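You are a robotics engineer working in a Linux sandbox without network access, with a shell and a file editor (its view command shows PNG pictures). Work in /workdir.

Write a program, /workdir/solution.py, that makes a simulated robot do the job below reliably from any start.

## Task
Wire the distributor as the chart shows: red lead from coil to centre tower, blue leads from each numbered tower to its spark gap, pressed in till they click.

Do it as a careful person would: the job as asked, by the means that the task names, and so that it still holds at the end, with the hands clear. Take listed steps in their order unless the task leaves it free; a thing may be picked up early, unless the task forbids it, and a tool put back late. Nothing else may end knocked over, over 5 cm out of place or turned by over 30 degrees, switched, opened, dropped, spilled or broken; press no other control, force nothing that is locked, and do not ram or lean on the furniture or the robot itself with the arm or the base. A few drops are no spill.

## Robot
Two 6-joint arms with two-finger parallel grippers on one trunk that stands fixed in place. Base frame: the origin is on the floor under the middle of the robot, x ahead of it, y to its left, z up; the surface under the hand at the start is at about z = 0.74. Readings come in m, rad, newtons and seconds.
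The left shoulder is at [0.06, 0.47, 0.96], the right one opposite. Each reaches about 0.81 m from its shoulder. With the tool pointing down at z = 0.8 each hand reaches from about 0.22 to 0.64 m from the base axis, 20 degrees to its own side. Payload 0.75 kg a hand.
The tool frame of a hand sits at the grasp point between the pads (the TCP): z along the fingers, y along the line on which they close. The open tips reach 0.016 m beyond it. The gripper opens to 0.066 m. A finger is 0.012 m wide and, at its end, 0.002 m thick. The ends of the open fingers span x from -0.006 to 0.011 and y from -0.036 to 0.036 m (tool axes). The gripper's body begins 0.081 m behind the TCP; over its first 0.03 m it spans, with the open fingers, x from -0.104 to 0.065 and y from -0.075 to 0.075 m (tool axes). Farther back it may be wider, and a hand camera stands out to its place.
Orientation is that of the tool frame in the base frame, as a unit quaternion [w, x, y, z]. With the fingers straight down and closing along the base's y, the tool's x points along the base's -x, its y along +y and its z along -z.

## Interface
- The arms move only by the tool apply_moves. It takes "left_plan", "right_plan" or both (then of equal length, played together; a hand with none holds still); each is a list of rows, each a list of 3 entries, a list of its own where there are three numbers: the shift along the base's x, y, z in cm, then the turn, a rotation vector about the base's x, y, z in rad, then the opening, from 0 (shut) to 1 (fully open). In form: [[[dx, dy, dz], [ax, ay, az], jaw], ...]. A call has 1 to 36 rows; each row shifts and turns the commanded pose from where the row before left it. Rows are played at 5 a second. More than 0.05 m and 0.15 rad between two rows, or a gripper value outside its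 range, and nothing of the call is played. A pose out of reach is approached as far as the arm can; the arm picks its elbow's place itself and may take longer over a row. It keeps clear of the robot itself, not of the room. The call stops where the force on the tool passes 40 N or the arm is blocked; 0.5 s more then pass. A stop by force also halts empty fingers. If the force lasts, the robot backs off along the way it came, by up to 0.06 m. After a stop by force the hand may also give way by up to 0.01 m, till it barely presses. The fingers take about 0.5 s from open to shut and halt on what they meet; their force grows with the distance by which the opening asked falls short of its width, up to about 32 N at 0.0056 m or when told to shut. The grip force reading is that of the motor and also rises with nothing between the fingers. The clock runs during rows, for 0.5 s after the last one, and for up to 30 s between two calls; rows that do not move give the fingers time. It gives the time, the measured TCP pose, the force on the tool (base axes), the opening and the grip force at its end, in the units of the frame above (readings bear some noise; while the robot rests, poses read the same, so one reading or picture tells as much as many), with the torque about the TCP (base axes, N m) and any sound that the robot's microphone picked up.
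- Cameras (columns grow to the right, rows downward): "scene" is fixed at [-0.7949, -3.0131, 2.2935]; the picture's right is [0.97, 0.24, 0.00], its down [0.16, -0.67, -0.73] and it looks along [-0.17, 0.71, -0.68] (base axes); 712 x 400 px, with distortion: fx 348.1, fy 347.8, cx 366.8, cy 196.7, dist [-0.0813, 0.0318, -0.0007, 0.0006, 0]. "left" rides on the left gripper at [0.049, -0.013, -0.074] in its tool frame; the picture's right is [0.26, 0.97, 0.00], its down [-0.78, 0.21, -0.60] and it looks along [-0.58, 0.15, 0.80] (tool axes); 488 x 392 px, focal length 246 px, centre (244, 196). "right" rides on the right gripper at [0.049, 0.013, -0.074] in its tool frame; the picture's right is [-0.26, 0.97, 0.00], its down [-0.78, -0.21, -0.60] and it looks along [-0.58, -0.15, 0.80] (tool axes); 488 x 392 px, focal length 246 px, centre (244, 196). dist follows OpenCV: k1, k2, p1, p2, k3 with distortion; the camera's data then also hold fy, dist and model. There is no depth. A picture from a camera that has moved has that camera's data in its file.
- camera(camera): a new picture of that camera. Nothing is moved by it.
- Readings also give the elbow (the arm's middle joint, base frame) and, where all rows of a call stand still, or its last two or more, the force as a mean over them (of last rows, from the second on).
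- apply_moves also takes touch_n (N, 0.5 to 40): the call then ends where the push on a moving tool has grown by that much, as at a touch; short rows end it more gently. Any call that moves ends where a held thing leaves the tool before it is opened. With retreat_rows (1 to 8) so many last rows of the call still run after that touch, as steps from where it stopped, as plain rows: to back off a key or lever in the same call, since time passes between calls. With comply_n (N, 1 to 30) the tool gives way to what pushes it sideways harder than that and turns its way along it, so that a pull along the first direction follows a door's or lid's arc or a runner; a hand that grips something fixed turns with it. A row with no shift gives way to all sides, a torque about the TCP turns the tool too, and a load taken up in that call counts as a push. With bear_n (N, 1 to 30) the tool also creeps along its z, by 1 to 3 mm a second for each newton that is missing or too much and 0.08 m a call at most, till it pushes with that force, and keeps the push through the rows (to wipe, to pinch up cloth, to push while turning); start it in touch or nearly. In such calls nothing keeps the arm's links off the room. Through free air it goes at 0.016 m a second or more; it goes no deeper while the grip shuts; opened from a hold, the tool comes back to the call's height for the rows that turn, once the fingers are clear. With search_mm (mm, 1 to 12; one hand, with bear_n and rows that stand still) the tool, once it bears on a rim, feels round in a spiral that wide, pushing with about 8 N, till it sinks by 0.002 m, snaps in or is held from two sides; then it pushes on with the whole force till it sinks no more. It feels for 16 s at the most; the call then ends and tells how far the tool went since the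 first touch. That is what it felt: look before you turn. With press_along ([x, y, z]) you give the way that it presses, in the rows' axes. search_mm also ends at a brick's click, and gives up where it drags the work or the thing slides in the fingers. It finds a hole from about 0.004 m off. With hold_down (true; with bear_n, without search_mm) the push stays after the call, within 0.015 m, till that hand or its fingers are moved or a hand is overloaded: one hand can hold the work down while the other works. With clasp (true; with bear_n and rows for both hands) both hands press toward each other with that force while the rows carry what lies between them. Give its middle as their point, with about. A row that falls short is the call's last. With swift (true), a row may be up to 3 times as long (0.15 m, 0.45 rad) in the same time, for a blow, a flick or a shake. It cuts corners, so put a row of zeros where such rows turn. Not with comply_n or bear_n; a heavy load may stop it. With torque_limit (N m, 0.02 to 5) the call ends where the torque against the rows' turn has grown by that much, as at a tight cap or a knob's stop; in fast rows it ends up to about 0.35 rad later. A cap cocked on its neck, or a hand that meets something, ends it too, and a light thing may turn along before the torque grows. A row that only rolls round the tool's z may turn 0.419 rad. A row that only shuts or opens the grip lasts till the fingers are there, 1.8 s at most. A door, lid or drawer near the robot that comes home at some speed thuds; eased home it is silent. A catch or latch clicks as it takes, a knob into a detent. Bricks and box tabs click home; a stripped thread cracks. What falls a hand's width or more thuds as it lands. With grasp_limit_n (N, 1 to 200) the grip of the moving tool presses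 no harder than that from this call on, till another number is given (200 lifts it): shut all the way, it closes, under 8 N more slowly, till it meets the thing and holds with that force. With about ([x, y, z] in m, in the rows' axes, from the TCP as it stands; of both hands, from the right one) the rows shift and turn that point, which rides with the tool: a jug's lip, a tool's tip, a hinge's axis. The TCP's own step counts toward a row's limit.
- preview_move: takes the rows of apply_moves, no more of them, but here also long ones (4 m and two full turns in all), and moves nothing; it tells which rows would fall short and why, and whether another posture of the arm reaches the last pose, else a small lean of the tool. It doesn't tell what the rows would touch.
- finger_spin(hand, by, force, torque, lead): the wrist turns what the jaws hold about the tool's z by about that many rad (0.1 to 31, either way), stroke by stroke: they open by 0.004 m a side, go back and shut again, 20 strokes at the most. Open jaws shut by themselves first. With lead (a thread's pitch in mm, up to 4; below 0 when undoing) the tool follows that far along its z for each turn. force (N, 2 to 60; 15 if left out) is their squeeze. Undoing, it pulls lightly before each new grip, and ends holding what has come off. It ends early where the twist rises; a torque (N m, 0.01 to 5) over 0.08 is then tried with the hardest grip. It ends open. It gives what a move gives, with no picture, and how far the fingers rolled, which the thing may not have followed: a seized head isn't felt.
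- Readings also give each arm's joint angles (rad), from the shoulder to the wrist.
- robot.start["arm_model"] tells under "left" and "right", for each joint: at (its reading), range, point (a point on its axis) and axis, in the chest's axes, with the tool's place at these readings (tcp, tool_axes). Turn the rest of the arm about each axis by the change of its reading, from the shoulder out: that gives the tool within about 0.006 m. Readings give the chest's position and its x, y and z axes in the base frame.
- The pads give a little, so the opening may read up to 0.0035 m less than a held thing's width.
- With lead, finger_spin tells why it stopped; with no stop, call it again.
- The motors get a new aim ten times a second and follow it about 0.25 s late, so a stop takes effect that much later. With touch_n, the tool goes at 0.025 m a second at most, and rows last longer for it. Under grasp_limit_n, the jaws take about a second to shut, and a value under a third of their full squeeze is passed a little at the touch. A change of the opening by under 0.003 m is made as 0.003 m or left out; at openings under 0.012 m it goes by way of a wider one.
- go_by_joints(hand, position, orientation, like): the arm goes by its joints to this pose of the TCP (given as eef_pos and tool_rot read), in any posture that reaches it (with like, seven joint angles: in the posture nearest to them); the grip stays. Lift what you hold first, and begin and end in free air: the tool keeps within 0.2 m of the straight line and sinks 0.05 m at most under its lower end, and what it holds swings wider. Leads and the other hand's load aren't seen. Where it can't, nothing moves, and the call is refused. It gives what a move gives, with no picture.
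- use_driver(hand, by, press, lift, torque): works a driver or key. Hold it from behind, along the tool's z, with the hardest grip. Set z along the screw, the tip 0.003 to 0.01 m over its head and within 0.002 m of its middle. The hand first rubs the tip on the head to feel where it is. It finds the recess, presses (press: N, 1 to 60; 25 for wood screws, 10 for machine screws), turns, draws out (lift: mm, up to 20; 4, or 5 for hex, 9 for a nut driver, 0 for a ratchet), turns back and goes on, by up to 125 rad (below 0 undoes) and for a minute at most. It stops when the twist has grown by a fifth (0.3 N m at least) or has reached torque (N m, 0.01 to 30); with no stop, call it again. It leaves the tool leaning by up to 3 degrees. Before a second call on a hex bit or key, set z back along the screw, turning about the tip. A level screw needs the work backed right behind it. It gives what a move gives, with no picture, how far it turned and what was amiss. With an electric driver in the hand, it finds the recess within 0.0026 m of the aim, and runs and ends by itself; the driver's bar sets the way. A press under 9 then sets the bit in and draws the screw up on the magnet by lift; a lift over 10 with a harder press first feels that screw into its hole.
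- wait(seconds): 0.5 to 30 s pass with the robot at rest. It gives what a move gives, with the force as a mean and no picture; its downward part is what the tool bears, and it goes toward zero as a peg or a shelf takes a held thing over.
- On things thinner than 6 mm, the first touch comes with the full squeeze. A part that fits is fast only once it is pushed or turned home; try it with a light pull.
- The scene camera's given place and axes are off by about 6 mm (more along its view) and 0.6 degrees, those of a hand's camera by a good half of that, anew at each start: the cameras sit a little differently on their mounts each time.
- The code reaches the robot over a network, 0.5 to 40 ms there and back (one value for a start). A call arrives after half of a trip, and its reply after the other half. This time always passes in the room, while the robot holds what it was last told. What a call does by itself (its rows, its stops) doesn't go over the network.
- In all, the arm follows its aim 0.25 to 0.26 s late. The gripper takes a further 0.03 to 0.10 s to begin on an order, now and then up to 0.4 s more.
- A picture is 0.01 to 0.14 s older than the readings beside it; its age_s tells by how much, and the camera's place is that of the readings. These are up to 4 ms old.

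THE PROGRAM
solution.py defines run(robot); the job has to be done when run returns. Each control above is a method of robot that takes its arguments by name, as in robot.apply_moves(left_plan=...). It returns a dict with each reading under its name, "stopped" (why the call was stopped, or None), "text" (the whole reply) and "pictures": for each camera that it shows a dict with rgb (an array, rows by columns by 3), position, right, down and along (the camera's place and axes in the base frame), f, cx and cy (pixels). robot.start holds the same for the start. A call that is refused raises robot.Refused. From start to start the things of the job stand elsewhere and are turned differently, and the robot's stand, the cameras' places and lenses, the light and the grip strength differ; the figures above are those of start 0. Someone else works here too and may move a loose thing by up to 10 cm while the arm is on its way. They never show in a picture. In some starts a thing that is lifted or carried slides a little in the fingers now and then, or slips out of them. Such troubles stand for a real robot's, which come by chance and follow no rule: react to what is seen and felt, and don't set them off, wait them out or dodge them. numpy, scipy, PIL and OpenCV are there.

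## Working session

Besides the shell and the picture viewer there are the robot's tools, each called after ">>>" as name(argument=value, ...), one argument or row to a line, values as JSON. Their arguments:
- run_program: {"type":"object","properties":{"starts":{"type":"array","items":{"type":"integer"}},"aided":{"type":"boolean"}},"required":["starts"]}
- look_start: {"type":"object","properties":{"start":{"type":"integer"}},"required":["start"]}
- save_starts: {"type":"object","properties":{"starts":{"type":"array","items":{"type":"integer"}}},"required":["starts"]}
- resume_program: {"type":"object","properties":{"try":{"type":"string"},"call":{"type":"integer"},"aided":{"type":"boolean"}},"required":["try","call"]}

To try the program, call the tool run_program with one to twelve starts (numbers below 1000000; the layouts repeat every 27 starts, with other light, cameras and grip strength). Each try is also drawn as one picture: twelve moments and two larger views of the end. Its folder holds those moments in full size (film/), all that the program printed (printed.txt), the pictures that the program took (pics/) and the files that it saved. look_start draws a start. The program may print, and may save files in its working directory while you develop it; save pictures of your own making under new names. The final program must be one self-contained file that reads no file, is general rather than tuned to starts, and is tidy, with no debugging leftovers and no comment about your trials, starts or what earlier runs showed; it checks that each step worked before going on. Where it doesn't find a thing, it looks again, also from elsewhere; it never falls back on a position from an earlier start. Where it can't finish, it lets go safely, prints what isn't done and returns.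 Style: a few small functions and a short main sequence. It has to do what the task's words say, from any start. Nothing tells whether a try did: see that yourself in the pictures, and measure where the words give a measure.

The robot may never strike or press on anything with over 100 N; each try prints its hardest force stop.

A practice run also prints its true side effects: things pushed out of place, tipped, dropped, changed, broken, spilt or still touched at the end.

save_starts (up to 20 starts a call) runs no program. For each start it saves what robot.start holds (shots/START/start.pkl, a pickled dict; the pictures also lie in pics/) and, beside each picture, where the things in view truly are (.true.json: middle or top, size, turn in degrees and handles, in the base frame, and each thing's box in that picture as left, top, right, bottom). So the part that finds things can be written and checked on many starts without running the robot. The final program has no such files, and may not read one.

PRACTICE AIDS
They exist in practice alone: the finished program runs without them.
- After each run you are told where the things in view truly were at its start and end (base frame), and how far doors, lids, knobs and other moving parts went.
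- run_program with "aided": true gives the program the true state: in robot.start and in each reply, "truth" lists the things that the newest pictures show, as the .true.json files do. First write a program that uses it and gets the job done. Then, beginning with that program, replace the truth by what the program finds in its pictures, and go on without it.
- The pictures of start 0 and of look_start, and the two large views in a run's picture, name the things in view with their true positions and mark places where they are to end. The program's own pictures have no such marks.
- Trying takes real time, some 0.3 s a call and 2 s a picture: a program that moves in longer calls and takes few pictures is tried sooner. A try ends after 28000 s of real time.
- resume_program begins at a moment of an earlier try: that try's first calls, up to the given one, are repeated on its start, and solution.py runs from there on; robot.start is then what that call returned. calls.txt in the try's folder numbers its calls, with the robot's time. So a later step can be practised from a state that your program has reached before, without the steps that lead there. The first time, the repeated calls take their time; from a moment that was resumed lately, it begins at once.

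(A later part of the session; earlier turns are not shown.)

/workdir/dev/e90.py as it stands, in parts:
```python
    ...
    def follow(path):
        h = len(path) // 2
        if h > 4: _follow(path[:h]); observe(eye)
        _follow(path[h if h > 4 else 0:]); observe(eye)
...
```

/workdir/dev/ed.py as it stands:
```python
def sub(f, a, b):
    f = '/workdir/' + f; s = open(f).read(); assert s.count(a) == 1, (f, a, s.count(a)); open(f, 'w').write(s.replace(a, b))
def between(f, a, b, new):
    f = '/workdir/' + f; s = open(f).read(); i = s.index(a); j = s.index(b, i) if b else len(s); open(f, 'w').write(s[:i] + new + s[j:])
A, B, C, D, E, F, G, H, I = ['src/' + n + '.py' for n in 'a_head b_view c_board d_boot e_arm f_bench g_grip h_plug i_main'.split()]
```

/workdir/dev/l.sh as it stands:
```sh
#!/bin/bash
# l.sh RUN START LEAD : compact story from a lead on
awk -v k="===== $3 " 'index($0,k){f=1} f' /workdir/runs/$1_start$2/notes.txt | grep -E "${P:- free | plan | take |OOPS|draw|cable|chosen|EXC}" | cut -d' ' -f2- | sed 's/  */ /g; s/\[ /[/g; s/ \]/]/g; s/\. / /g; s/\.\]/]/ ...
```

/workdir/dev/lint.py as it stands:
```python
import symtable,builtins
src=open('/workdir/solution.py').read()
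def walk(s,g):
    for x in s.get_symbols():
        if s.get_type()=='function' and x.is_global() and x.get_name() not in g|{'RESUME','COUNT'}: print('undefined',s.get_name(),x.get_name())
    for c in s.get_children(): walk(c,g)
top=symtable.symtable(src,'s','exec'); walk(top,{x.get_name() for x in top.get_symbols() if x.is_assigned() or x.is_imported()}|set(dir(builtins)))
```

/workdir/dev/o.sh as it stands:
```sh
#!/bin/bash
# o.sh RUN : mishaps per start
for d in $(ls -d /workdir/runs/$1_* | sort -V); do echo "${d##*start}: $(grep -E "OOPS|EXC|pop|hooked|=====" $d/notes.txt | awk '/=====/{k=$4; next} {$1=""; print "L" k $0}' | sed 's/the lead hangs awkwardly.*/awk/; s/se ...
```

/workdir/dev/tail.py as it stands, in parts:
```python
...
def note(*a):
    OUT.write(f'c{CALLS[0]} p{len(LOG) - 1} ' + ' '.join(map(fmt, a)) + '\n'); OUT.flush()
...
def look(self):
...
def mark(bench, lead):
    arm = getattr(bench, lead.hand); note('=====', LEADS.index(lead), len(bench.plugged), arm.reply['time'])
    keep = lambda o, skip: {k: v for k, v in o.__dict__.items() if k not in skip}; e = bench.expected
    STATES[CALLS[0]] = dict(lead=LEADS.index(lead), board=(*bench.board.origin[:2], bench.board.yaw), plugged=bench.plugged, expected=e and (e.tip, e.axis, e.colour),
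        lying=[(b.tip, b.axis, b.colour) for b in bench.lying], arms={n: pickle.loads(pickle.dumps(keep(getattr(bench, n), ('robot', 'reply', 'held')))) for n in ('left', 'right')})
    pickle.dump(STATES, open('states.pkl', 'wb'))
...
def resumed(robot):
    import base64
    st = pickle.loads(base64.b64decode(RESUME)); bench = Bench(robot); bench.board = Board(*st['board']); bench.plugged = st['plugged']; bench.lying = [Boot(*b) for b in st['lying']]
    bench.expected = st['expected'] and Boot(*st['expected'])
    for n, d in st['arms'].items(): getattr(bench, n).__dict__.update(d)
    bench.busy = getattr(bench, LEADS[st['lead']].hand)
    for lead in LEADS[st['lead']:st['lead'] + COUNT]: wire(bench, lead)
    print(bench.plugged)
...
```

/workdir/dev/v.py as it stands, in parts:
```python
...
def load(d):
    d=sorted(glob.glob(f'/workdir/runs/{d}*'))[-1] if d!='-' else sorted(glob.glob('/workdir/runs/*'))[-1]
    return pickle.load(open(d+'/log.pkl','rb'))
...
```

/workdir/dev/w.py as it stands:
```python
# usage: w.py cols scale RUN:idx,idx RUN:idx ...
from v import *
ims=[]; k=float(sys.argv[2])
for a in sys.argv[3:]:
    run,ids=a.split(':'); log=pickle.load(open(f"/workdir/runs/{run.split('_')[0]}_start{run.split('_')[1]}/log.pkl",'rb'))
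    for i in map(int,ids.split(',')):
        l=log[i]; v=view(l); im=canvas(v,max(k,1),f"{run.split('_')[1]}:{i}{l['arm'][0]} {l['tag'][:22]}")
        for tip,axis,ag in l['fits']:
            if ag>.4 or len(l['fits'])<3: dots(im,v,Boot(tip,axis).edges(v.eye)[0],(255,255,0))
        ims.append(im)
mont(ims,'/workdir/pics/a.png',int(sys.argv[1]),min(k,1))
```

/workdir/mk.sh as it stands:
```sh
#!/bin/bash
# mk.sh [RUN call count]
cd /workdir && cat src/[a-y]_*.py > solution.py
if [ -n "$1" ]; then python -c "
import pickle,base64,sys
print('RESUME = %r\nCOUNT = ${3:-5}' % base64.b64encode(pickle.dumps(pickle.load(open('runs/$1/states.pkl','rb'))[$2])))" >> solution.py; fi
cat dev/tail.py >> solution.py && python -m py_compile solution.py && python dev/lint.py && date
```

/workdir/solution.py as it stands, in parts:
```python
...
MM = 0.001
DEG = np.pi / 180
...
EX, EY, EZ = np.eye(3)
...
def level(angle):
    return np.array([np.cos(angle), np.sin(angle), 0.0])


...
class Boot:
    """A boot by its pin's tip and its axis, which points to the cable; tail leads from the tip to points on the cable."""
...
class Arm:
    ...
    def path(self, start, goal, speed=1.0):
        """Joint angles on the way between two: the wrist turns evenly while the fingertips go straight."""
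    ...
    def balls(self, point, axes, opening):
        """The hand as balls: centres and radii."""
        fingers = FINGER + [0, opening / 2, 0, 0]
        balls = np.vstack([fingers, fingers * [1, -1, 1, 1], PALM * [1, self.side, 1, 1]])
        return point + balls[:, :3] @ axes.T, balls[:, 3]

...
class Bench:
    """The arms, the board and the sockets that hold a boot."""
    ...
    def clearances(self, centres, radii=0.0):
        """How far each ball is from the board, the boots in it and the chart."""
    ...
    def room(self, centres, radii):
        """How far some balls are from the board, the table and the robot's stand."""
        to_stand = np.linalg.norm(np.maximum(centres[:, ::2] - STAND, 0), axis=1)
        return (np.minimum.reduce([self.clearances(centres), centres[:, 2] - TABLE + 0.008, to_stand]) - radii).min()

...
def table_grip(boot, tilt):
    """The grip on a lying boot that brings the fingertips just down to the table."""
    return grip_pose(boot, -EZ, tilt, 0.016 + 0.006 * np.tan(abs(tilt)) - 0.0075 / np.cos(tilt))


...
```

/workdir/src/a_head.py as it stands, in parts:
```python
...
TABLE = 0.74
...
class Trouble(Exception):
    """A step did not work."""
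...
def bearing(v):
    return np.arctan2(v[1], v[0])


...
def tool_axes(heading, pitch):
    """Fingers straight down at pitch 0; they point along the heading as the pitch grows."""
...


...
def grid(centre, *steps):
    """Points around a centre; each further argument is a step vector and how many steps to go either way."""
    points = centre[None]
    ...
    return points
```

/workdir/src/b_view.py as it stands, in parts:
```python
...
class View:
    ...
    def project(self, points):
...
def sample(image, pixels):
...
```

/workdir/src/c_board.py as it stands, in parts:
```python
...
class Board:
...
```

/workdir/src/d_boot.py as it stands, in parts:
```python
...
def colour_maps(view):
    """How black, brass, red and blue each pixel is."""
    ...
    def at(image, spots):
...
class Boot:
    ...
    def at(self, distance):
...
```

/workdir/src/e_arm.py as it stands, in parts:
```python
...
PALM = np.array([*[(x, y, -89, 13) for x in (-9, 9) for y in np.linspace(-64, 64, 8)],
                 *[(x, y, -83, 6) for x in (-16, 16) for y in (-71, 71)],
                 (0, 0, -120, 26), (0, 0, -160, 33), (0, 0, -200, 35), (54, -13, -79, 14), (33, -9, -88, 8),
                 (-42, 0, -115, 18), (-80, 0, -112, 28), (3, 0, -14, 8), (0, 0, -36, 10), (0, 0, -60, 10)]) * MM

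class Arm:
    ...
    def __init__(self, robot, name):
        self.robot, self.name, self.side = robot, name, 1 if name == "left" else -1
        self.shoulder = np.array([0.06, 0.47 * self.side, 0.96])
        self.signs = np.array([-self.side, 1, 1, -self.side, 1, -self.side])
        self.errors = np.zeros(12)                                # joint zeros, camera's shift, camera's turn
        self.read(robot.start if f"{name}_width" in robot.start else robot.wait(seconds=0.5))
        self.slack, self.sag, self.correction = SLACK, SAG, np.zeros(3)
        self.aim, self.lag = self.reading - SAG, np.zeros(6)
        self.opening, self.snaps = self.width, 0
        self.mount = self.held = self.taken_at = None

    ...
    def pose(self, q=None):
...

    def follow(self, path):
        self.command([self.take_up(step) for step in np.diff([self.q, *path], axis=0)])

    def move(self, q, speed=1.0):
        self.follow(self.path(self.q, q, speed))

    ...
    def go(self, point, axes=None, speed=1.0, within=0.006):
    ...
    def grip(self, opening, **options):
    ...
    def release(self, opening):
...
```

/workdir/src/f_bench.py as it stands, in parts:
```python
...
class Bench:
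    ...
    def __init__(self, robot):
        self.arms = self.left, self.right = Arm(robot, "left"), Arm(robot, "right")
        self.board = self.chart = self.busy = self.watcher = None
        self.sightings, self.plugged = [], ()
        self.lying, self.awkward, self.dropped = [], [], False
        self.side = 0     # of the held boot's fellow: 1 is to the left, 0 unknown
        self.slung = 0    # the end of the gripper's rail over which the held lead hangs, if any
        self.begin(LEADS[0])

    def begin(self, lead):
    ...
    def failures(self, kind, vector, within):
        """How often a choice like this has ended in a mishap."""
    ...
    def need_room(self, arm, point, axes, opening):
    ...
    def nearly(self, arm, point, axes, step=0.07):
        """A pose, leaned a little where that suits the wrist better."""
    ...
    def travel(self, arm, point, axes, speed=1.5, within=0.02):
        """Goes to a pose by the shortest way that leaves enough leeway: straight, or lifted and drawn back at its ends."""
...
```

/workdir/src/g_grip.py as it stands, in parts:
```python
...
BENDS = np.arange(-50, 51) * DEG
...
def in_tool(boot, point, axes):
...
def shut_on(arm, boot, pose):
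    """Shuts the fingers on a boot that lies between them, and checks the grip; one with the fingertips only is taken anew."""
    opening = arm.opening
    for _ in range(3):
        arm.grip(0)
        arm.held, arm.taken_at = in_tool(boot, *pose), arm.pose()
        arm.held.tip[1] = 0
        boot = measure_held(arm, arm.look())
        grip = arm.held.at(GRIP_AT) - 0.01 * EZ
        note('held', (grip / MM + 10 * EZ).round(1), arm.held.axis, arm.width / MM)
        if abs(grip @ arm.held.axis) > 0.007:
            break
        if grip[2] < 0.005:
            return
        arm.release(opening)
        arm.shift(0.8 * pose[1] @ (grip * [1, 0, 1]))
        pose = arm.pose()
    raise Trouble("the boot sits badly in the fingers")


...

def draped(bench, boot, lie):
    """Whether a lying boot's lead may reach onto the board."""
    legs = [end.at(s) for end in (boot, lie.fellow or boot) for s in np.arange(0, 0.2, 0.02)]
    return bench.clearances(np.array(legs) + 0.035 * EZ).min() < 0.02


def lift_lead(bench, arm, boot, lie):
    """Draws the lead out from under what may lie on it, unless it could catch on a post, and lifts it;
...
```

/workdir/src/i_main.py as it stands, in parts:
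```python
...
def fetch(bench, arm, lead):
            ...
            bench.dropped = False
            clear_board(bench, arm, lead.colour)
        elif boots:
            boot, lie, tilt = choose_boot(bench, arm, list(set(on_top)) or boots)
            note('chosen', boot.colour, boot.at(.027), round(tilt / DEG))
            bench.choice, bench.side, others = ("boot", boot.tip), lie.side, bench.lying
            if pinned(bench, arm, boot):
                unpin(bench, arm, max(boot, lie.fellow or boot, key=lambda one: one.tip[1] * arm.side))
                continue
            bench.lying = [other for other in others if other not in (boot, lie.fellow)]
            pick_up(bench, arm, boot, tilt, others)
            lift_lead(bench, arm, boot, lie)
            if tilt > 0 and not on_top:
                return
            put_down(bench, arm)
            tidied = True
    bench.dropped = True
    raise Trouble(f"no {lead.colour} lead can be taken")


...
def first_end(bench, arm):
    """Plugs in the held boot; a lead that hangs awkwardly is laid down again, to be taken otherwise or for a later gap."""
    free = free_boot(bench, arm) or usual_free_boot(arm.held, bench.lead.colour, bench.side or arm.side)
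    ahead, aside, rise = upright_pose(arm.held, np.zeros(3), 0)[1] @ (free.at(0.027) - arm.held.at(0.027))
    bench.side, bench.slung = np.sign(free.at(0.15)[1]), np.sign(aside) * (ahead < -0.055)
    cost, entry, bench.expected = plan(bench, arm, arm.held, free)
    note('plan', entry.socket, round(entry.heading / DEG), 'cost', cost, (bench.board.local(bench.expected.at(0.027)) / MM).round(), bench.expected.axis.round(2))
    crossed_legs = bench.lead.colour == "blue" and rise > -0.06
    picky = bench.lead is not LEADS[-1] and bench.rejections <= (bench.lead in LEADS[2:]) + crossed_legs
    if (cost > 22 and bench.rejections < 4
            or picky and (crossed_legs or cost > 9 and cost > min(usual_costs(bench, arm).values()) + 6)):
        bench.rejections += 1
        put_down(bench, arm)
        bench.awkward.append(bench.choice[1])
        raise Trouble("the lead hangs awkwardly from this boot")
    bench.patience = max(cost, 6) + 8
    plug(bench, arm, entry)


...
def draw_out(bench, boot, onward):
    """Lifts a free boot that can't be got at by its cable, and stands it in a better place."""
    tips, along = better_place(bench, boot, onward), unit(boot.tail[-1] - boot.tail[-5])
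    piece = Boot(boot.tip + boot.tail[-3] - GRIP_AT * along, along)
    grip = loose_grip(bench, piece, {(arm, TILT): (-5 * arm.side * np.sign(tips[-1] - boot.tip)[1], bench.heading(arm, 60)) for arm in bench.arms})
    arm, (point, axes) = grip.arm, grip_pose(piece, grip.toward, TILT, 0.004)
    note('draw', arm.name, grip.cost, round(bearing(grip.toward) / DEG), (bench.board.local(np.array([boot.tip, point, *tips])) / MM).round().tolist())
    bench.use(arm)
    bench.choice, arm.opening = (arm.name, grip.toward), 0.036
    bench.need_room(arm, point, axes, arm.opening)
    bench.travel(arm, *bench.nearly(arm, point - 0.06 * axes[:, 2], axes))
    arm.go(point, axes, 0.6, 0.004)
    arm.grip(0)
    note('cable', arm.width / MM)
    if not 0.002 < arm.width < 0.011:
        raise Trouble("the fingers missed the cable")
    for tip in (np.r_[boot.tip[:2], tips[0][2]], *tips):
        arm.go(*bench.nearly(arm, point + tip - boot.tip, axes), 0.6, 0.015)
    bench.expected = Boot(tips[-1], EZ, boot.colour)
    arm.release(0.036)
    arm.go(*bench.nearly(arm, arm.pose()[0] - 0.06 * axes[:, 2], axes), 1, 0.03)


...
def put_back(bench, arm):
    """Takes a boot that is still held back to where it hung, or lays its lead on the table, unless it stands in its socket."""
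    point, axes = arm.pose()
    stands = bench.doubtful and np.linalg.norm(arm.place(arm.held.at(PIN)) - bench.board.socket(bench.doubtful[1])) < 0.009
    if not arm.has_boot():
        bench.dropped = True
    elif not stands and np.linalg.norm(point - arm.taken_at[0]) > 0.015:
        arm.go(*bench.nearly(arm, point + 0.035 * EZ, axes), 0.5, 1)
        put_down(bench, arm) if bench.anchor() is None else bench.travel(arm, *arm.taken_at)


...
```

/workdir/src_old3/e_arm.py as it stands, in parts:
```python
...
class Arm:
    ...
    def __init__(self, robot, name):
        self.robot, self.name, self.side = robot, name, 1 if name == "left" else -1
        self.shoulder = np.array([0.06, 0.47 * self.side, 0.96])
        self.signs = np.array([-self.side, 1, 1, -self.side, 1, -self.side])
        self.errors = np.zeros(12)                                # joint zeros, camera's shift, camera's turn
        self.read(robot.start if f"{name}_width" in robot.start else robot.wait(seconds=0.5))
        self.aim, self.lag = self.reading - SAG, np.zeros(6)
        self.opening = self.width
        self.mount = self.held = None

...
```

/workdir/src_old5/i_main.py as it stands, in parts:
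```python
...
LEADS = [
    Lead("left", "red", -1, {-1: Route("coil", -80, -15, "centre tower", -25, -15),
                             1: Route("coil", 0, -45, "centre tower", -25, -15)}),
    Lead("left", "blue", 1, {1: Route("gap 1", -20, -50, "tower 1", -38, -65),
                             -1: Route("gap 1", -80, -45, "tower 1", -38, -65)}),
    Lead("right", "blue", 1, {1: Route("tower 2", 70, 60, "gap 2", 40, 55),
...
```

```bash
cd /workdir; W=64 dev/o.sh 059 | cut -c1-900; N=22 dev/l.sh 059 109 2; N=14 dev/l.sh 059 66 2
```

```text
57: L0 p18 awk;L2 p137 left arm did not get through its move (fell short) 2nd/t;
58: L2 p137 there is no boot between the fingers 2nd/take_loose/shut;
59: 
66: L0 p18 awk;L1 p80 awk;L2 p135 awk;L4 p243 boot is not where it was expected fetch/pick_up/refind;L4 p247 boot is not where it was expected fetch/pick_up/refind;L4 p251 boot is not where it was expected fetch/pick_up/refind;L4 p255 boot is not where it was expected fetch/pick_up/refind;L4 p260 boot is not where it was expected fetch/pick_up/refind;L4 p264 boot is not where it was expected fetch/pick_up/refind;L4 p269 boot is not where it was expected fetch/pick_up/refind;L4 p274 boot is not where it was expected fetch/pick_up/refind;L4 p278 boot is not where it was expected fetch/pick_up/refind;L4 p282 boot is not where it was expected fetch/pick_up/refind;L4 p287 boot is not where it was expected fetch/pick_up/refind;L4 p291 boot is not where it was expected fetch/pick_up/refind;
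67: L2 p96 awk;L2 p105 awk;
68: L2 p101 right arm stop fetch/lift_lead/go;
89: L0 p12 left arm stop fetch/pick_up/go;
109: L0 p22 left arm stop fetch/lift_lead/travel;L1 p121 hk;L2 p154 left arm stop 2nd/plug/bring/travel;L2 p155 !! False (heard: pop);L2 p194 something is in the right hand's way 2nd/take_loose/go;L2 p224 free boot for the tower 2 can't be found 2nd;L2 p262 right arm stop 2nd/take_loose/go;L2 p269 something is in the right hand's way 2nd/take_loose/trav;L2 p299 free boot for the tower 2 can't be found 2nd;L2 p337 something is in the right hand's way 2nd/take_loose/go;L2 p341 fingers missed the cable 2nd/draw_out;L2 p379 right arm stop 2nd/take_loose/go;L2 p387 something is in the right hand's way 2nd/take_loose/go;L2 p417 free boot for the tower 2 can't be found 2nd;L2 p447 free boot for the tower 2 can't be found 2nd;
119: L2 p100 awk;L2 p109 awk;L2 p118 awk;L3 p170 awk;
171: L1 p102 tower 1 can't be made out 2nd/plug/push_home/enter/hover;L2 p140 awk;L4 p286 right arm did not get through its move (fell short) 2nd/;L4 p287 hk;L4 p287 hk;L4 p287 hk;
p124 ch [.288 -.244 .745] 22;p133 free [-42 56 -142] [.2 .07 .98];p133 plan gap 2 21 $16.82 [-122 13 30] [.16 .13 .98];p149 take l [-136 11 27] [.31 .2 .93] $4.80 h 37 -.37 30 28;p154 !! left arm stop 2nd/plug/bring/travel;p190 take r [-85 -307 -1] [.6 .44 .67] $21.04 h 37 -.74 38 28 ();p194 !! something is in the right hand's way 2nd/take_loose/go;p224 !! free boot for the tower 2 can't be found 2nd;p259 take r [-68 -308 5] [.17 .76 .62] $15.71 h 77 -.78 38 28 ();p262 !! right arm stop 2nd/take_loose/go;p267 take r [-102 -312 30] [.84 .54 -.01] $15.79 h 123 -.56 38 28 ();p269 !! something is in the right hand's way 2nd/take_loose/travel/go;p299 !! free boot for the tower 2 can't be found 2nd;p334 take r [-42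 -415 -5] [.61 .24 .76] $31.42 h 26 -.65 38 28 ();p337 !! something is in the right hand's way 2nd/take_loose/go;p341 draw right 7.00 90;p341 cable .00;p341 !! fingers missed the cable 2nd/draw_out;p376 take r [-76 -306 12] [-.26 .65 .72] $15.69 h 103 -.69 38 28 ();p379 !! right arm stop 2nd/take_loose/go;p384 take r [-102 -312 23] [.82 .57 -.04] $15.96 h 128 -.79 38 28 ();p387 !! something is in the right hand's way 2nd/take_loose/go;
p129 ch [.324 -.128 .747] 22;p135 free [9 -48 -58] [.01 .39 .92];p135 plan gap 2 -9 $8.81 [-98 -71 73] [.25 .36 .9];p135 !! awk;p138 ch [.299 -.267 .746] 38;p145 free [22 65 -89] [.04 .22 .98];p145 plan gap 2 81 $8.87 [-124 8 27] [-.21 .07 .98];p164 take l [-129 -13 29] [-.19 .05 .98] $5.86 h -43 .17 38 28 ();p196 ch [.372 -.34 .747] 38;p202 free [-3 -67 -86] [-.05 -.26 .97];p202 plan gap 3 81 $3.03 [2 -92 42] [.25 -.09 .97];p222 take r [-4 -93 40] [.18 -.04 .98] $1.65 h 95 .06 30 28;p242 ch [.217 -.34 .746] 38;p243 !! boot is not where it was expected fetch/pick_up/refind;
```

```bash
cd /workdir; grep -E " p(14[7-9]|15[0-6]) " runs/059_start109/notes.txt | cut -d' ' -f1- | sed 's/  */ /g' | cut -c1-210; grep -E " p(242|246) " runs/059_start66/notes.txt | cut -c1-200; cd dev; python w.py 4 0.8 059_109:147,148,149,150,153,154,155,156 059_66:240,241,243,244
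```

```text
c442 p147 one [ -0.1 -0.5 -15.2] [-0.2 1. ] 328
c442 p147 off [ -0.3 -0.6 -15.1] [0.4 0.9] 170 0.58
c449 p147 ===== 2 5 734.70
c452 p148 seen ((1.85 0.80)) pairs ()
c454 p149 seen ((2.10 0.83)) pairs (3.72)
c454 p149 take l [-136. 11. 27.] [0.31 0.2 0.93] cost 4.80 h 37 -0.37 30 28 ((14.00 26.00 95.00) (-16.00 38.00 131.00))
c456 p150 refound [-137. 11. 27.] [0.35 0.21 0.91] 0.87 [-0. 0. -1.]
c458 p151 refound [-135. 12. 26.] [0.42 0.26 0.87] 0.82 [-1. -0. -1.]
c460 p152 refound [-131. 13. 25.] [0.5 0.27 0.83] 0.83 [0. 0. 0.]
c465 p153 refound [-127. 14. 24.] [0.58 0.26 0.77] 0.80 [ 1. -0. -0.]
c468 p154 pivot 45 0.69 0.35
c468 p154 held [3.5 0.1 4.4] [-0.711 0.014 -0.703] 16.20
c468 p154 way 12 -7.27
c469 p154 !! False (stopped in row 17 (left hand): the arm was blocked; the commanded pose is now the measured one)
c469 p154 OOPS the left arm did not get through its move (stopped in row 17 second_end/plug/bring/travel/follow/command
c469 p154 at [-120. 22. 168.] [ 0.16 0.352 -0.922] [-1.2 0.9 0.7 0.3 1.8 -1.5] [-1.1 4.8 -1.3] [-0.05 0.01 0. ]
c471 p155 observed
c474 p155 way 12 -6.99
c475 p155 !! False (heard: pop)
c487 p155 ===== 2 5 803.00
c489 p156 seen () pairs ()
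c751 p242 ((blue [ 0.217 -0.34 ] -24 1.35 -1 -8 4) (blue [ 0.222 -0.408] 13 1.13 1 -8 4))
c751 p242 chosen blue [ 0.217 -0.34   0.746] 38
c767 p246 ((blue [ 0.217 -0.34 ] -24 1.39 0 0 4) (blue [ 0.218 -0.364] 18 1.15 -1 -8 2.25) (blue [ 0.222 -0.402] 2 1.66 1 -8 2.25))
c767 p246 chosen blue [ 0.218 -0.364  0.748] 38
```

View /workdir/pics/a.png

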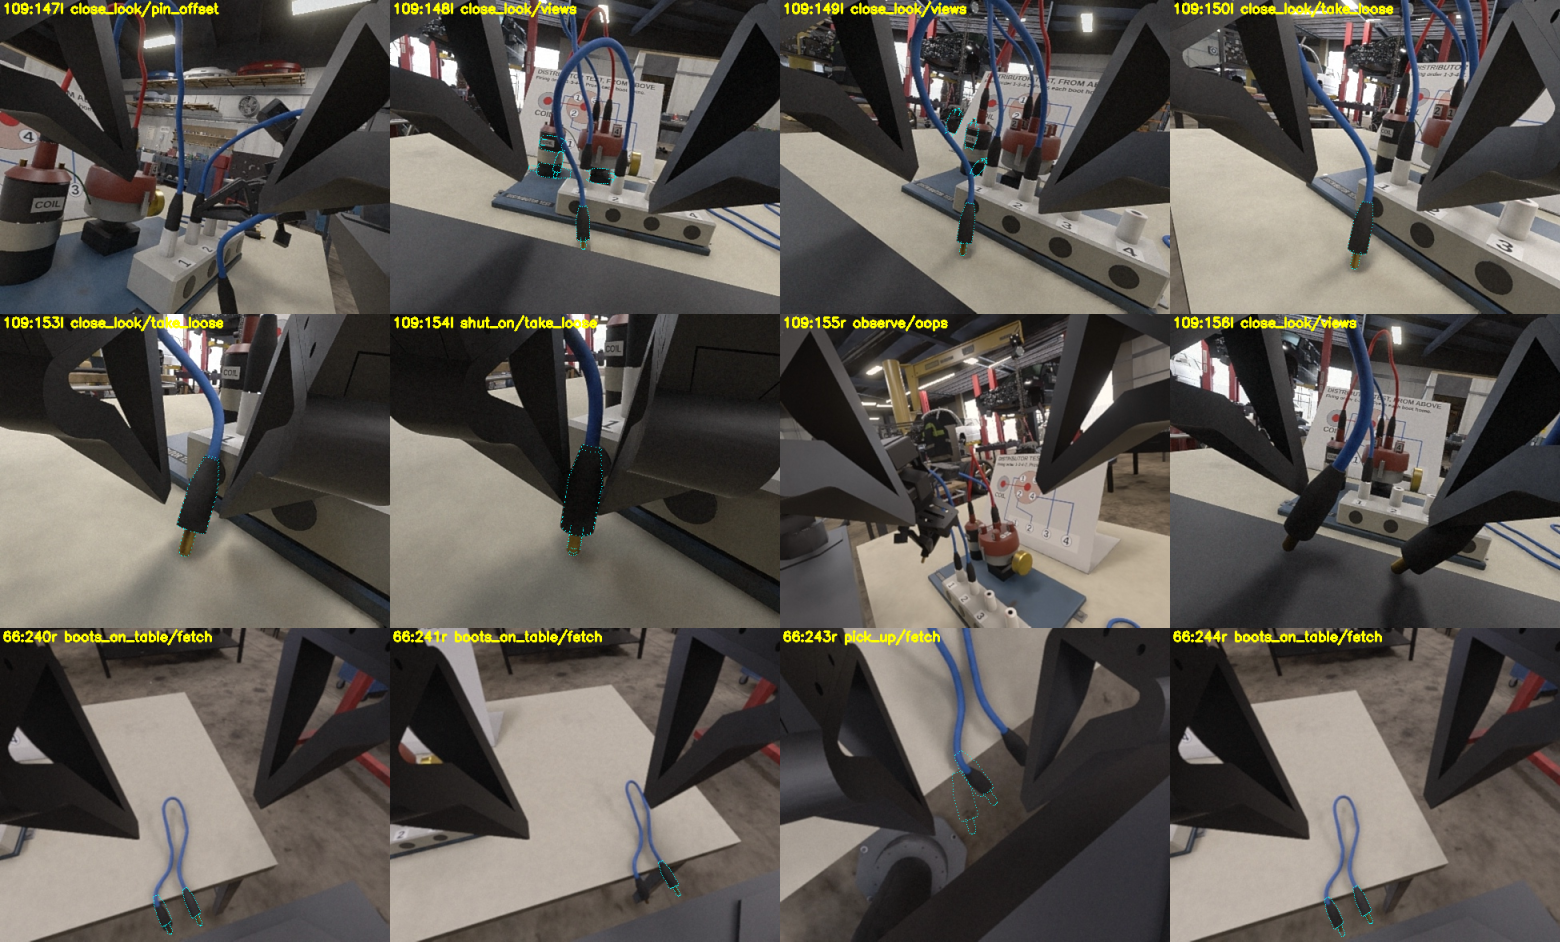

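```bash
cd /workdir; s(){ echo "== $1"; grep -B$3 -A1 -m1 " p$2 OOPS" runs/059_start$1/notes.txt | cut -d' ' -f2- | sed 's/  */ /g; s/\[ /[/g; s/\b0\.\([0-9]\)/.\1/g' | cut -c1-170; }; s 68 101 4; s 89 12 3; s 109 22 4; s 171 102 6; s 171 286 5; s 57 137 5; s 58 137 6; cd dev; python w.py 4 0.8 059_68:100,101 059_89:12 059_109:22 059_171:101,102 059_58:136,137
```

```text
== 68
p98 ((blue [.226 -.377] 12 .12 1 1 .32) (blue [.215 -.33 ] 12 .07 -1 1 .32) (blue [.349 -.216] 33 .00 1 -4 .44) (blue [.326 -.175] 32 .00 -1 -4 .44) (blue [.289 -.273] 17
p98 chosen blue [.326 -.175 .748] 38
p101 held [-1.4 .4 14.7] [-.797 -.017 -.604] 14.90
p101 !! False (stopped in row 10 (right hand): the force on the tool passed its limit at 40 N ; the commanded pose is now the measured one)
p101 OOPS the right arm did not get through its move (stopped in row 1 fetch/lift_lead/go/move/follow/command
p101 at [-77. -222. 37.] [-.541 -.313 -.781] [.8 .8 1.4 .2 1.6 .3] [-10.2 -10.7 9.6] [1.11 -.48 .56]
== 89
p11 ((red [.341 .306] -24 .00 1 28 .36) (red [.36 .343] -26 .00 -1 28 .36))
p11 chosen red [.341 .306 .748] 38
p12 !! False (stopped in row 4 (left hand): the force on the tool passed its limit at 59 N ; the commanded pose is now the measured one)
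p12 OOPS the left arm did not get through its move (stopped in row 4 fetch/pick_up/go/move/follow/command
p12 at [-135. 162. 80.] [-.55 .245 -.799] [-.5 .6 1.6 -0. 1.5 -.1] [.4 -.1 -.1] [-.09 -.16 .02]
== 109
p18 chosen red [.375 .265 .747] 38
p21 held [-.7 -.1 16.6] [-.785 .016 -.619] 15.00
p22 held [-.6 0. 11.3] [-.781 .024 -.624] 15.20
p22 !! False (heard: thud stopped in row 5 (left hand): the held thing left the tool; the commanded pose is now the measured one)
p22 OOPS the left arm did not get through its move (stopped in row 5 fetch/lift_lead/travel/follow/command
p22 at [-111. 282. 131.] [-.654 .104 -.749] [-.5 .5 1.7 -.2 1.7 -.3] [1.3 -.8 -2.8] [.01 -.06 -.03]
== 171
p96 off [-3.7 .3 15. ] [2.4 -1. ] 27 .41
p98 one [-1.8 .4 14.8] [.1 -.5] 142
p98 off [-11. 3.6 16.7] [20.7 -7.7] 26 .59
p100 one [-11.7 .5 19.1] [.7 -5.2] 148
p100 off [-14.3 1.2 19.8] [4.2 -6.2] 18 .42
p102 one [-13.7 1.1 20.1] [.7 -4.2] 149
p102 OOPS the tower 1 can't be made out second_end/plug/push_home/enter/hover/pin_offset
p102 at [50. 39. 193.] [.937 -.342 .072] [-.9 .5 2.3 2.6 1.4 -2.9] [-1.7 2. 2.2] [.05 .2 -.1 ]
== 171
p284 seen ((2.00 .84)) pairs (3.44 1.42)
p284 take r [-148. -155. 37.] [.48 -.51 .71] cost 3.90 h -45 -.70 30 28 ((65.00 -49.00 45.00) (95.00 -13.00 42.00))
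p285 refound [-140. -152. 19.] [.24 -.66 .71] .93 [-2. -4. -3.]
p286 refound [-141. -155. 20.] [.23 -.73 .65] .83 [-1. -4. -4.]
p286 !! False (right hand oor: row 1 (row 1: the arm would meet the robot's body; short by .008 m and .017 rad))
p286 OOPS the right arm did not get through its move (fell short) second_end/take_loose/travel/go/move/follow/command
p286 at [-150. -158. 61.] [.223 .136 -.965] [1.3 .6 1.7 -.3 .7 2.5] [2.4 3.6 3.8] [-.18 -.03 .12]
== 57
p136 seen ((1.23 .73)) pairs (3.38)
p136 take l [-126. -22. 26.] [-.21 -.03 .98] cost 18.80 h -67 .06 38 28 ((-24.00 4.00 101.00) (-39.00 4.00 149.00))
p137 refound [-127. -22. 27.] [-.19 -.04 .98] .79 [1. 3. -1.]
p137 way 2 -2.95
p137 !! False (left hand oor: row 9 (row 9: the arm would meet the robot's body; short by .007 m and .0 rad))
p137 OOPS the left arm did not get through its move (fell short) second_end/take_loose/travel/follow/command
p137 at [-150. 4. 69.] [.396 -.664 -.635] [-1.2 .6 1.8 2.4 .2 -2.3] [-.3 .9 1.9] [.05 .12 -.04]
== 58
p133 seen ((1.70 .77)) pairs (3.64)
p133 take l [-123. 1. 28.] [-.17 .07 .98] cost 7.51 h -37 .18 38 28 ((-18.00 13.00 101.00) (-30.00 19.00 149.00))
p133 way 2 -.45
p134 refound [-123. 1. 28.] [-.15 .07 .99] .73 [-1. 0. -2.]
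p135 refound [-123. 1. 29.] [-.15 .07 .99] .71 [-1. -1. -2.]
p136 refound [-123. 1. 29.] [-.14 .07 .99] .74 [-1. -0. -1.]
p137 OOPS there is no boot between the fingers second_end/take_loose/shut_on/measure_held
p137 at [-129. 5. 36.] [.71 -.511 -.485] [-1.2 .9 1.6 2.1 .6 -2.4] [-.7 3.2 2.4] [-.04 -.12 .05]
```

View /workdir/pics/a.png

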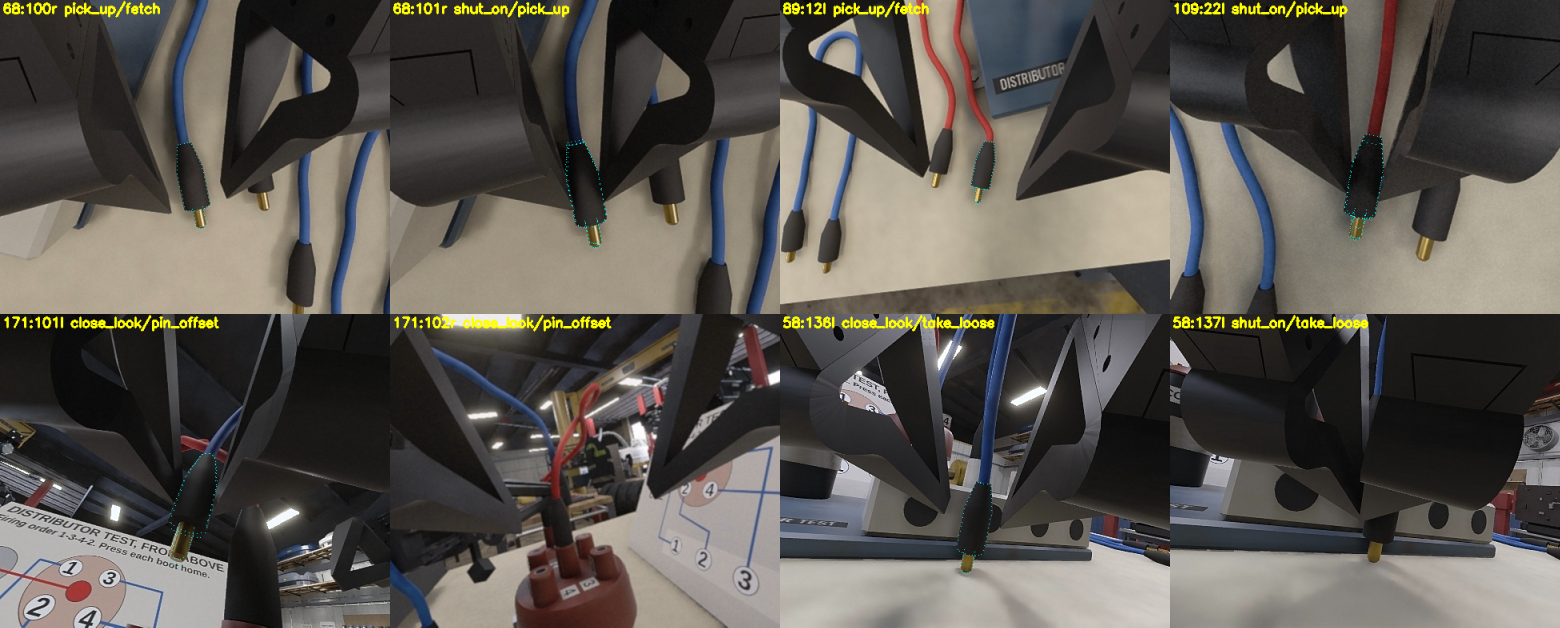

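```bash
cd /workdir; mkdir -p tmp; cd tmp; cat > t1.py <<'EOF'
import sys; sys.path.insert(0,'/workdir')
from solution import *
import pickle
class R: start=pickle.load(open('/workdir/shots/0/start.pkl','rb'))
b=Bench(R())
for board,arm,mid,br in (((.4815,.139,.01),b.left,(.336,.312),-24),((.381,.04,0),b.right,(.325,-.176),33)):
    b.board=Board(*board); ax=level(br*DEG); boot=Boot(np.r_[mid,.748]-.027*ax,ax)
    for tilt in (22,30,38):
        p,a=table_grip(boot,tilt*DEG)
        print(tilt,[round(b.room(*arm.balls(p+h*EZ,a,.028))/MM,1) for h in (0,.025,.05,.07)], b.clearances(*arm.balls(p+.05*EZ,a,.028)).argmin(), [round(b.room(*arm.balls(p+.025*EZ-d*ax,a,.016))/MM,1) for d in (0,.02,.04,.06)])
EOF
python t1.py; grep -n -A12 "^ROUND_PARTS" ../src/c_board.py | cut -c1-170; python - <<'EOF'
import pickle
for s,i in ((89,12),(68,101)): print(pickle.load(open(f'/workdir/runs/059_start{s}/log.pkl','rb'))[i]['board'])
EOF
```

```text
22 [np.float64(11.0), np.float64(23.6), np.float64(31.5), np.float64(41.9)] 54 [np.float64(23.6), np.float64(36.0), np.float64(36.0), np.float64(36.0)]
30 [np.float64(11.6), np.float64(13.3), np.float64(16.0), np.float64(24.0)] 54 [np.float64(13.3), np.float64(31.9), np.float64(36.6), np.float64(36.6)]
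38 [np.float64(5.9), np.float64(5.9), np.float64(5.9), np.float64(9.8)] 54 [np.float64(5.9), np.float64(24.2), np.float64(37.1), np.float64(37.1)]
22 [np.float64(5.5), np.float64(22.2), np.float64(38.0), np.float64(48.1)] 5 [np.float64(26.9), np.float64(28.5), np.float64(32.2), np.float64(36.0)]
30 [np.float64(6.7), np.float64(18.9), np.float64(35.6), np.float64(46.7)] 5 [np.float64(24.1), np.float64(21.2), np.float64(21.8), np.float64(31.1)]
38 [np.float64(6.2), np.float64(16.4), np.float64(27.9), np.float64(33.3)] 54 [np.float64(22.0), np.float64(13.7), np.float64(12.4), np.float64(18.0)]
13:ROUND_PARTS = np.array(POSTS + BODIES) * MM                      # x, y, foot, top, radius at foot and top
14-BOXES = np.array([[(-101.6, -159.6, 0), (104.4, 156.3, 14)], [(-101.5, -157.8, 14), (-42.2, 57.4, 49.6)]]) * MM
15-
16-
17-def fixed_board_edges():
18-    parts = []
19-    for x, y, z0, z1, r0, r1 in ROUND_PARTS:
20-        count = 16 if r0 < 0.02 else 36
21-        parts += [circle(np.array([x, y, z0]), r0, count), circle(np.array([x, y, z1]), r1, count)]
22-    for name, top in SOCKETS.items():
23-        parts.append(circle(np.array(top) * MM, 3.7 * MM, 12))
24-        if name.startswith("gap"):
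25-            parts.append(circle(np.array([-101.5, top[1], 32.2]) * MM, 10.9 * MM, 12, EY, EZ))
(np.float64(0.48490725452884653), np.float64(0.13246575658286056), np.float64(-0.007755375604198253))
(np.float64(0.38517934528861186), np.float64(0.031001433509037654), np.float64(-0.009828523997891343))
```

```bash
cd /workdir/dev && python - <<'EOF'
from ed import *
sub(E, "*[(x, y, -83, 6) for x in (-16, 16) for y in (-71, 71)],\n", "*[(x, y, -83, 6) for x in (-16, 16) for y in (-71, 71)],\n                 *[(-97, y, z, 10) for y in (-14, 14) for z in (-94, -130)],\n")
sub(E, "self.opening, self.snaps = self.width, 0", "self.opening, self.snaps, self.trail = self.width, 0, []")
sub(E, "self.mount = self.held = self.taken_at = None", "self.mount = self.held = None")
sub(E, '''    def follow(self, path):
''', '''    def follow(self, path):
        self.trail += path
''')
sub(E, '''    def move(self, q, speed=1.0):''', '''    def retrace(self):
        """Goes back the way it came, to where the boot was taken."""
        self.follow(self.trail[np.abs(self.trail - self.q).max(axis=1).argmin()::-1])

    def move(self, q, speed=1.0):''')
sub(G, "arm.held, arm.taken_at = in_tool(boot, *pose), arm.pose()", "arm.held, arm.trail = in_tool(boot, *pose), [arm.q]")
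sub(I, "arm.taken_at[0]", "arm.pose(arm.trail[0])[0]")
sub(I, "bench.travel(arm, *arm.taken_at)", "arm.retrace()")
sub(I, '''    crossed_legs = bench.lead.colour == "blue" and rise > -0.06
''', '''    kinked = bench.lead.colour == "blue" and rise > -0.06 or bench.lead is LEADS[2] and aside > 0 and rise < -0.118
''')
sub(I, "(bench.lead in LEADS[2:]) + crossed_legs", "(bench.lead in LEADS[2:]) + kinked")
sub(I, "(crossed_legs or cost", "(kinked or cost")
sub(G, '''def draped(bench, boot, lie):''', '''def take_cable(bench, arm, point, axes):
    """Comes along the fingers to a pose at a cable, and shuts them on it."""
    bench.need_room(arm, point, axes, arm.opening)
    bench.travel(arm, *bench.nearly(arm, point - 0.06 * axes[:, 2], axes))
    for back in (0.012, 0):
        arm.go(point - back * axes[:, 2], axes, 0.6, 0.004)
    arm.grip(0)
    note('cable', arm.width / MM)
    if not 0.002 < arm.width < 0.016:
        raise Trouble("the fingers missed the cable")


def shift_lead(bench, arm, boot):
    """Drags a lead along the table by its cable, as its boot can't be taken where it lies."""
    arm.opening, spot = 0.05, boot.at(0.11) * [1, 1, 0] + (TABLE + 0.004) * EZ
    bench.travel(arm, *bench.nearly(arm, spot + 0.1 * EZ - 0.03 * boot.axis, tool_axes(bearing(boot.axis), 0)))
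    view, middles = arm.look(), grid(spot, (np.cross(EZ, boot.axis) * 0.002, 18))
    pieces = np.array([middle + np.outer(np.linspace(-0.018, 0.018, 7), level(bearing(boot.axis) + bend))
                       for middle in middles for bend in BENDS[::10]])
    cable = sample(cv2.blur(colour_maps(view), (9, 9)), view.project(pieces))[..., 2 if boot.colour == "red" else 3]
    piece = pieces[cable.sum(axis=1).argmax()]
    point, axes = bench.nearly(arm, piece[3] + 0.012 * EZ, tool_axes(bearing(piece[-1] - piece[0]), 0))
    arm.opening = 0.024
    take_cable(bench, arm, point, axes)
    point = point + [0.07 * np.sign(0.33 - boot.tip[0]), 0, 0.012]
    arm.go(*bench.nearly(arm, point, axes), 0.5, 0.02)
    arm.release(0.03)
    arm.go(*bench.nearly(arm, point + 0.1 * EZ, axes), 1, 0.03)


def draped(bench, boot, lie):''')
between(I, "    bench.need_room(arm, point, axes, arm.opening)\n    bench.travel(arm, *bench.nearly(arm, point - 0.06", "    for tip in (np.r_[boot.tip[:2]", "    take_cable(bench, arm, point, axes)\n")
sub(I, '''                continue
            bench.lying = [other''', '''                continue
            if bench.failures("boot", boot.tip, 0.04) > 1 and not tidied_now:
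                shift_lead(bench, arm, boot)
                continue
            bench.lying = [other''')
EOF
sed -n '/^def fetch/,/^def settled/p' ../src/i_main.py; grep -n -A14 "^def colour_maps" ../src/*.py | cut -d- -f3- ; cat exp4.py
```

```text
def fetch(bench, arm, lead):
    """Takes a lead by one of its boots; what lies in the way is moved first."""
    bench.use(arm)
    due = sum(name not in bench.plugged for other in LEADS if other[:2] == lead[:2] for name in other.sockets)
    tidied, bench.slung = bool(bench.failed), 0
    for x in (0.22, 0.22, 0.36, 0.22, 0.22):
        bench.lying = boots_on_table(bench, arm, x)
        boots = [boot for boot in bench.lying if boot.colour == lead.colour]
        on_top = [other for other in bench.lying for boot in boots if boot.tangled and not tidied
                  and other.colour == "blue" and np.linalg.norm(other.at(0.14) - boot.at(0.027)) < 0.13]
        if len(boots) < due - 1 and bench.dropped:
            bench.dropped = False
            clear_board(bench, arm, lead.colour)
        elif boots:
            boot, lie, tilt = choose_boot(bench, arm, list(set(on_top)) or boots)
            note('chosen', boot.colour, boot.at(.027), round(tilt / DEG))
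            bench.choice, bench.side, others = ("boot", boot.tip), lie.side, bench.lying
            if pinned(bench, arm, boot):
                unpin(bench, arm, max(boot, lie.fellow or boot, key=lambda one: one.tip[1] * arm.side))
                continue
            if bench.failures("boot", boot.tip, 0.04) > 1 and not tidied_now:
                shift_lead(bench, arm, boot)
                continue
            bench.lying = [other for other in others if other not in (boot, lie.fellow)]
            pick_up(bench, arm, boot, tilt, others)
            lift_lead(bench, arm, boot, lie)
            if tilt > 0 and not on_top:
                return
            put_down(bench, arm)
            tidied = True
    bench.dropped = True
    raise Trouble(f"no {lead.colour} lead can be taken")


def settled(bench, boot, entry):
../src/d_boot.py:21:def colour_maps(view):
    """How black, brass, red and blue each pixel is."""
    r, g, b = cv2.GaussianBlur(view.rgb, (0, 0), 0.8).transpose(2, 0, 1)
    top = np.maximum(np.maximum(r, g), b)
    light = np.percentile(top, 92)
    scale = top + 0.04
    black = ramp(top / light, 0.62, 0.42) * ramp((top - np.minimum(np.minimum(r, g), b)) / light, 0.16, 0.08)
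    brass = ramp((g - b) / scale, 0.14, 0.30) * ramp((r - g) / scale, 0.42, 0.30) * ramp((r - g) / scale, -0.04, 0.03)
    red = ramp((r - g) / scale, 0.25, 0.50)
    blue = ramp((b - r) / scale, 0.20, 0.45)
    return np.dstack([black, brass, red, blue])


def boot_scores(view, maps, tips, axis):
    """For each guess, how much it looks like a boot, and how red and how blue its cable is."""
def setup(robot):
    import base64
    st = pickle.loads(base64.b64decode(RESUME)); bench = Bench(robot); bench.board = Board(*st['board']); bench.plugged = st['plugged']; bench.begin(LEADS[st['lead']])
    for n, d in st['arms'].items(): getattr(bench, n).__dict__.update({k: d[k] for k in ('errors', 'mount')})
    bench.lying = [Boot(*b) for b in st['lying']]; bench.busy = bench.right
    return bench, bench.right, bench.left
```

```bash
cd /workdir/dev && python - <<'EOF'
from ed import *
sub(I, '''            if bench.failures("boot", boot.tip, 0.04) > 1 and not tidied_now:
                shift_lead''', '''            bench.grabs += 1
            if bench.grabs % 3 == 0 and not draped(bench, boot, lie):
                shift_lead''')
sub(I, '''            lift_lead(bench, arm, boot, lie)
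''', '''            bench.grabs = 0
            lift_lead(bench, arm, boot, lie)
''')
sub(F, '''        self.begin(LEADS[0])
''', '''        self.grabs = 0    # attempts at a lying boot since one was last taken
        self.begin(LEADS[0])
''')
EOF
cd ..; grep "===== 4" runs/059_start66/notes.txt | head -2; ./mk.sh 059_start66 $(grep -m1 "===== 4" runs/059_start66/notes.txt | cut -d' ' -f1 | tr -d c)
```

```text
c745 p239 ===== 4 8 1262.70
c761 p243 ===== 4 8 1287.90
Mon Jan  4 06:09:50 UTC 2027
```

>>> resume_program(
  try="059_start66",
  call=745,
  aided=true,
)

```text
start 66: the program ran to its end; ended at 1270 s after 6 calls; force stops 0; side effects: none; picture: runs/060_start66/film.png
truly, at the start (base frame, m): red ignition lead middle [0.525, 0.236, 0.744]; lead boot middle [0.436, 0.283, 0.748], turned -119.0 degrees; lead boot middle [0.415, 0.244, 0.748], turned -119.0 degrees; blue ignition lead middle [0.489, 0.355, 0.744]; lead boot middle [0.369, 0.389, 0.748], turned -96.0 degrees; lead boot middle [0.365, 0.346, 0.748], turned -96.0 degrees; blue ignition lead middle [0.422, -0.159, 0.745]; lead boot middle [0.324, -0.085, 0.748], turned -92.0 degrees; lead boot middle [0.323, -0.129, 0.748], turned -92.0 degrees; blue ignition lead middle [0.421, -0.275, 0.744]; lead boot middle [0.307, -0.226, 0.748], turned -103.0 degrees; lead boot middle [0.297, -0.269, 0.748], turned -103.0 degrees; blue ignition lead middle [0.47, -0.416, 0.744]; lead boot middle [0.37, -0.343, 0.748], turned -116.0 degrees; lead boot middle [0.35, -0.382, 0.748], turned -116.0 degrees
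truly, at the end (base frame, m): red ignition lead middle [0.555, 0.094, 0.99]; lead boot middle [0.53, 0.05, 0.901], turned -107.0 degrees; lead boot middle [0.53, 0.155, 0.898], turned 172.0 degrees; blue ignition lead middle [0.468, 0.055, 0.974]; lead boot middle [0.554, 0.074, 0.895], turned -89.0 degrees; lead boot middle [0.418, 0.065, 0.831], turned -121.0 degrees; blue ignition lead middle [0.325, -0.402, 0.755]; lead boot middle [0.217, -0.361, 0.72], turned -56.0 degrees; lead boot middle [0.22, -0.408, 0.738], turned -60.0 degrees; blue ignition lead middle [0.445, 0.025, 0.971]; blue ignition lead middle [0.468, -0.012, 0.976]; lead boot middle [0.418, -0.041, 0.831], turned -9.0 degrees; lead boot middle [0.554, 0.025, 0.895], turned -20.0 degrees
TypeError("'NoneType' object is not subscriptable")
```

```bash
cd /workdir; cat runs/060_start66/notes.txt | cut -c1-250
```

```text
c0 p-1 ===== 4 8 1262.70
c6 p2 ((blue [ 0.218 -0.338] -22 1.37 -1 -8 4) (blue [ 0.222 -0.408] 13 1.20 1 -8 4))
c6 p2 chosen blue [ 0.218 -0.338  0.747] 38
c6 p2 EXC TypeError("'NoneType' object is not subscriptable") (wire fetch pinned) 1264
```

```bash
cd /workdir/dev; python - <<'EOF'
from ed import *
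sub('dev/tail.py', "    bench.expected = st['expected'] and", "    bench.chart = st.get('chart', np.array([[.9, .2, .74], [.9, -.2, .74], [.9, -.2, 1], [.9, .2, 1]]))\n    bench.expected = st['expected'] and")
sub('dev/tail.py', "dict(lead=LEADS.index(lead), ", "dict(chart=bench.chart, lead=LEADS.index(lead), ")
EOF
cd ..; ./mk.sh 059_start66 745
```

```text
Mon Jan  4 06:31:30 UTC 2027
```

>>> resume_program(
  try="059_start66",
  call=745,
  aided=true,
)

```text
start 66: the program ran to its end; ended at 1577 s after 200 calls; force stops 0; side effects: none; picture: runs/061_start66/film.png
truly, at the start (base frame, m): red ignition lead middle [0.525, 0.236, 0.744]; lead boot middle [0.436, 0.283, 0.748], turned -119.0 degrees; lead boot middle [0.415, 0.244, 0.748], turned -119.0 degrees; blue ignition lead middle [0.489, 0.355, 0.744]; lead boot middle [0.369, 0.389, 0.748], turned -96.0 degrees; lead boot middle [0.365, 0.346, 0.748], turned -96.0 degrees; blue ignition lead middle [0.422, -0.159, 0.745]; lead boot middle [0.324, -0.085, 0.748], turned -92.0 degrees; lead boot middle [0.323, -0.129, 0.748], turned -92.0 degrees; blue ignition lead middle [0.421, -0.275, 0.744]; lead boot middle [0.307, -0.226, 0.748], turned -103.0 degrees; lead boot middle [0.297, -0.269, 0.748], turned -103.0 degrees; blue ignition lead middle [0.47, -0.416, 0.744]; lead boot middle [0.37, -0.343, 0.748], turned -116.0 degrees; lead boot middle [0.35, -0.382, 0.748], turned -116.0 degrees
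truly, at the end (base frame, m): red ignition lead middle [0.555, 0.094, 0.99]; lead boot middle [0.53, 0.05, 0.901], turned -107.0 degrees; lead boot middle [0.53, 0.155, 0.898], turned 172.0 degrees; blue ignition lead middle [0.467, 0.056, 0.975]; lead boot middle [0.554, 0.074, 0.895], turned -89.0 degrees; lead boot middle [0.418, 0.065, 0.831], turned -121.0 degrees; blue ignition lead middle [0.476, -0.042, 0.965]; lead boot middle [0.418, -0.094, 0.831], turned 11.0 degrees; lead boot middle [0.506, 0.025, 0.895], turned 17.0 degrees; blue ignition lead middle [0.444, 0.026, 0.97]; lead boot middle [0.505, 0.074, 0.895], turned -19.0 degrees; lead boot middle [0.418, 0.012, 0.831], turned -11.0 degrees; blue ignition lead middle [0.467, -0.012, 0.976]
('coil', 'centre tower', 'gap 1', 'tower 1', 'gap 2', 'tower 2', 'gap 3', 'tower 3', 'gap 4', 'tower 4')
```

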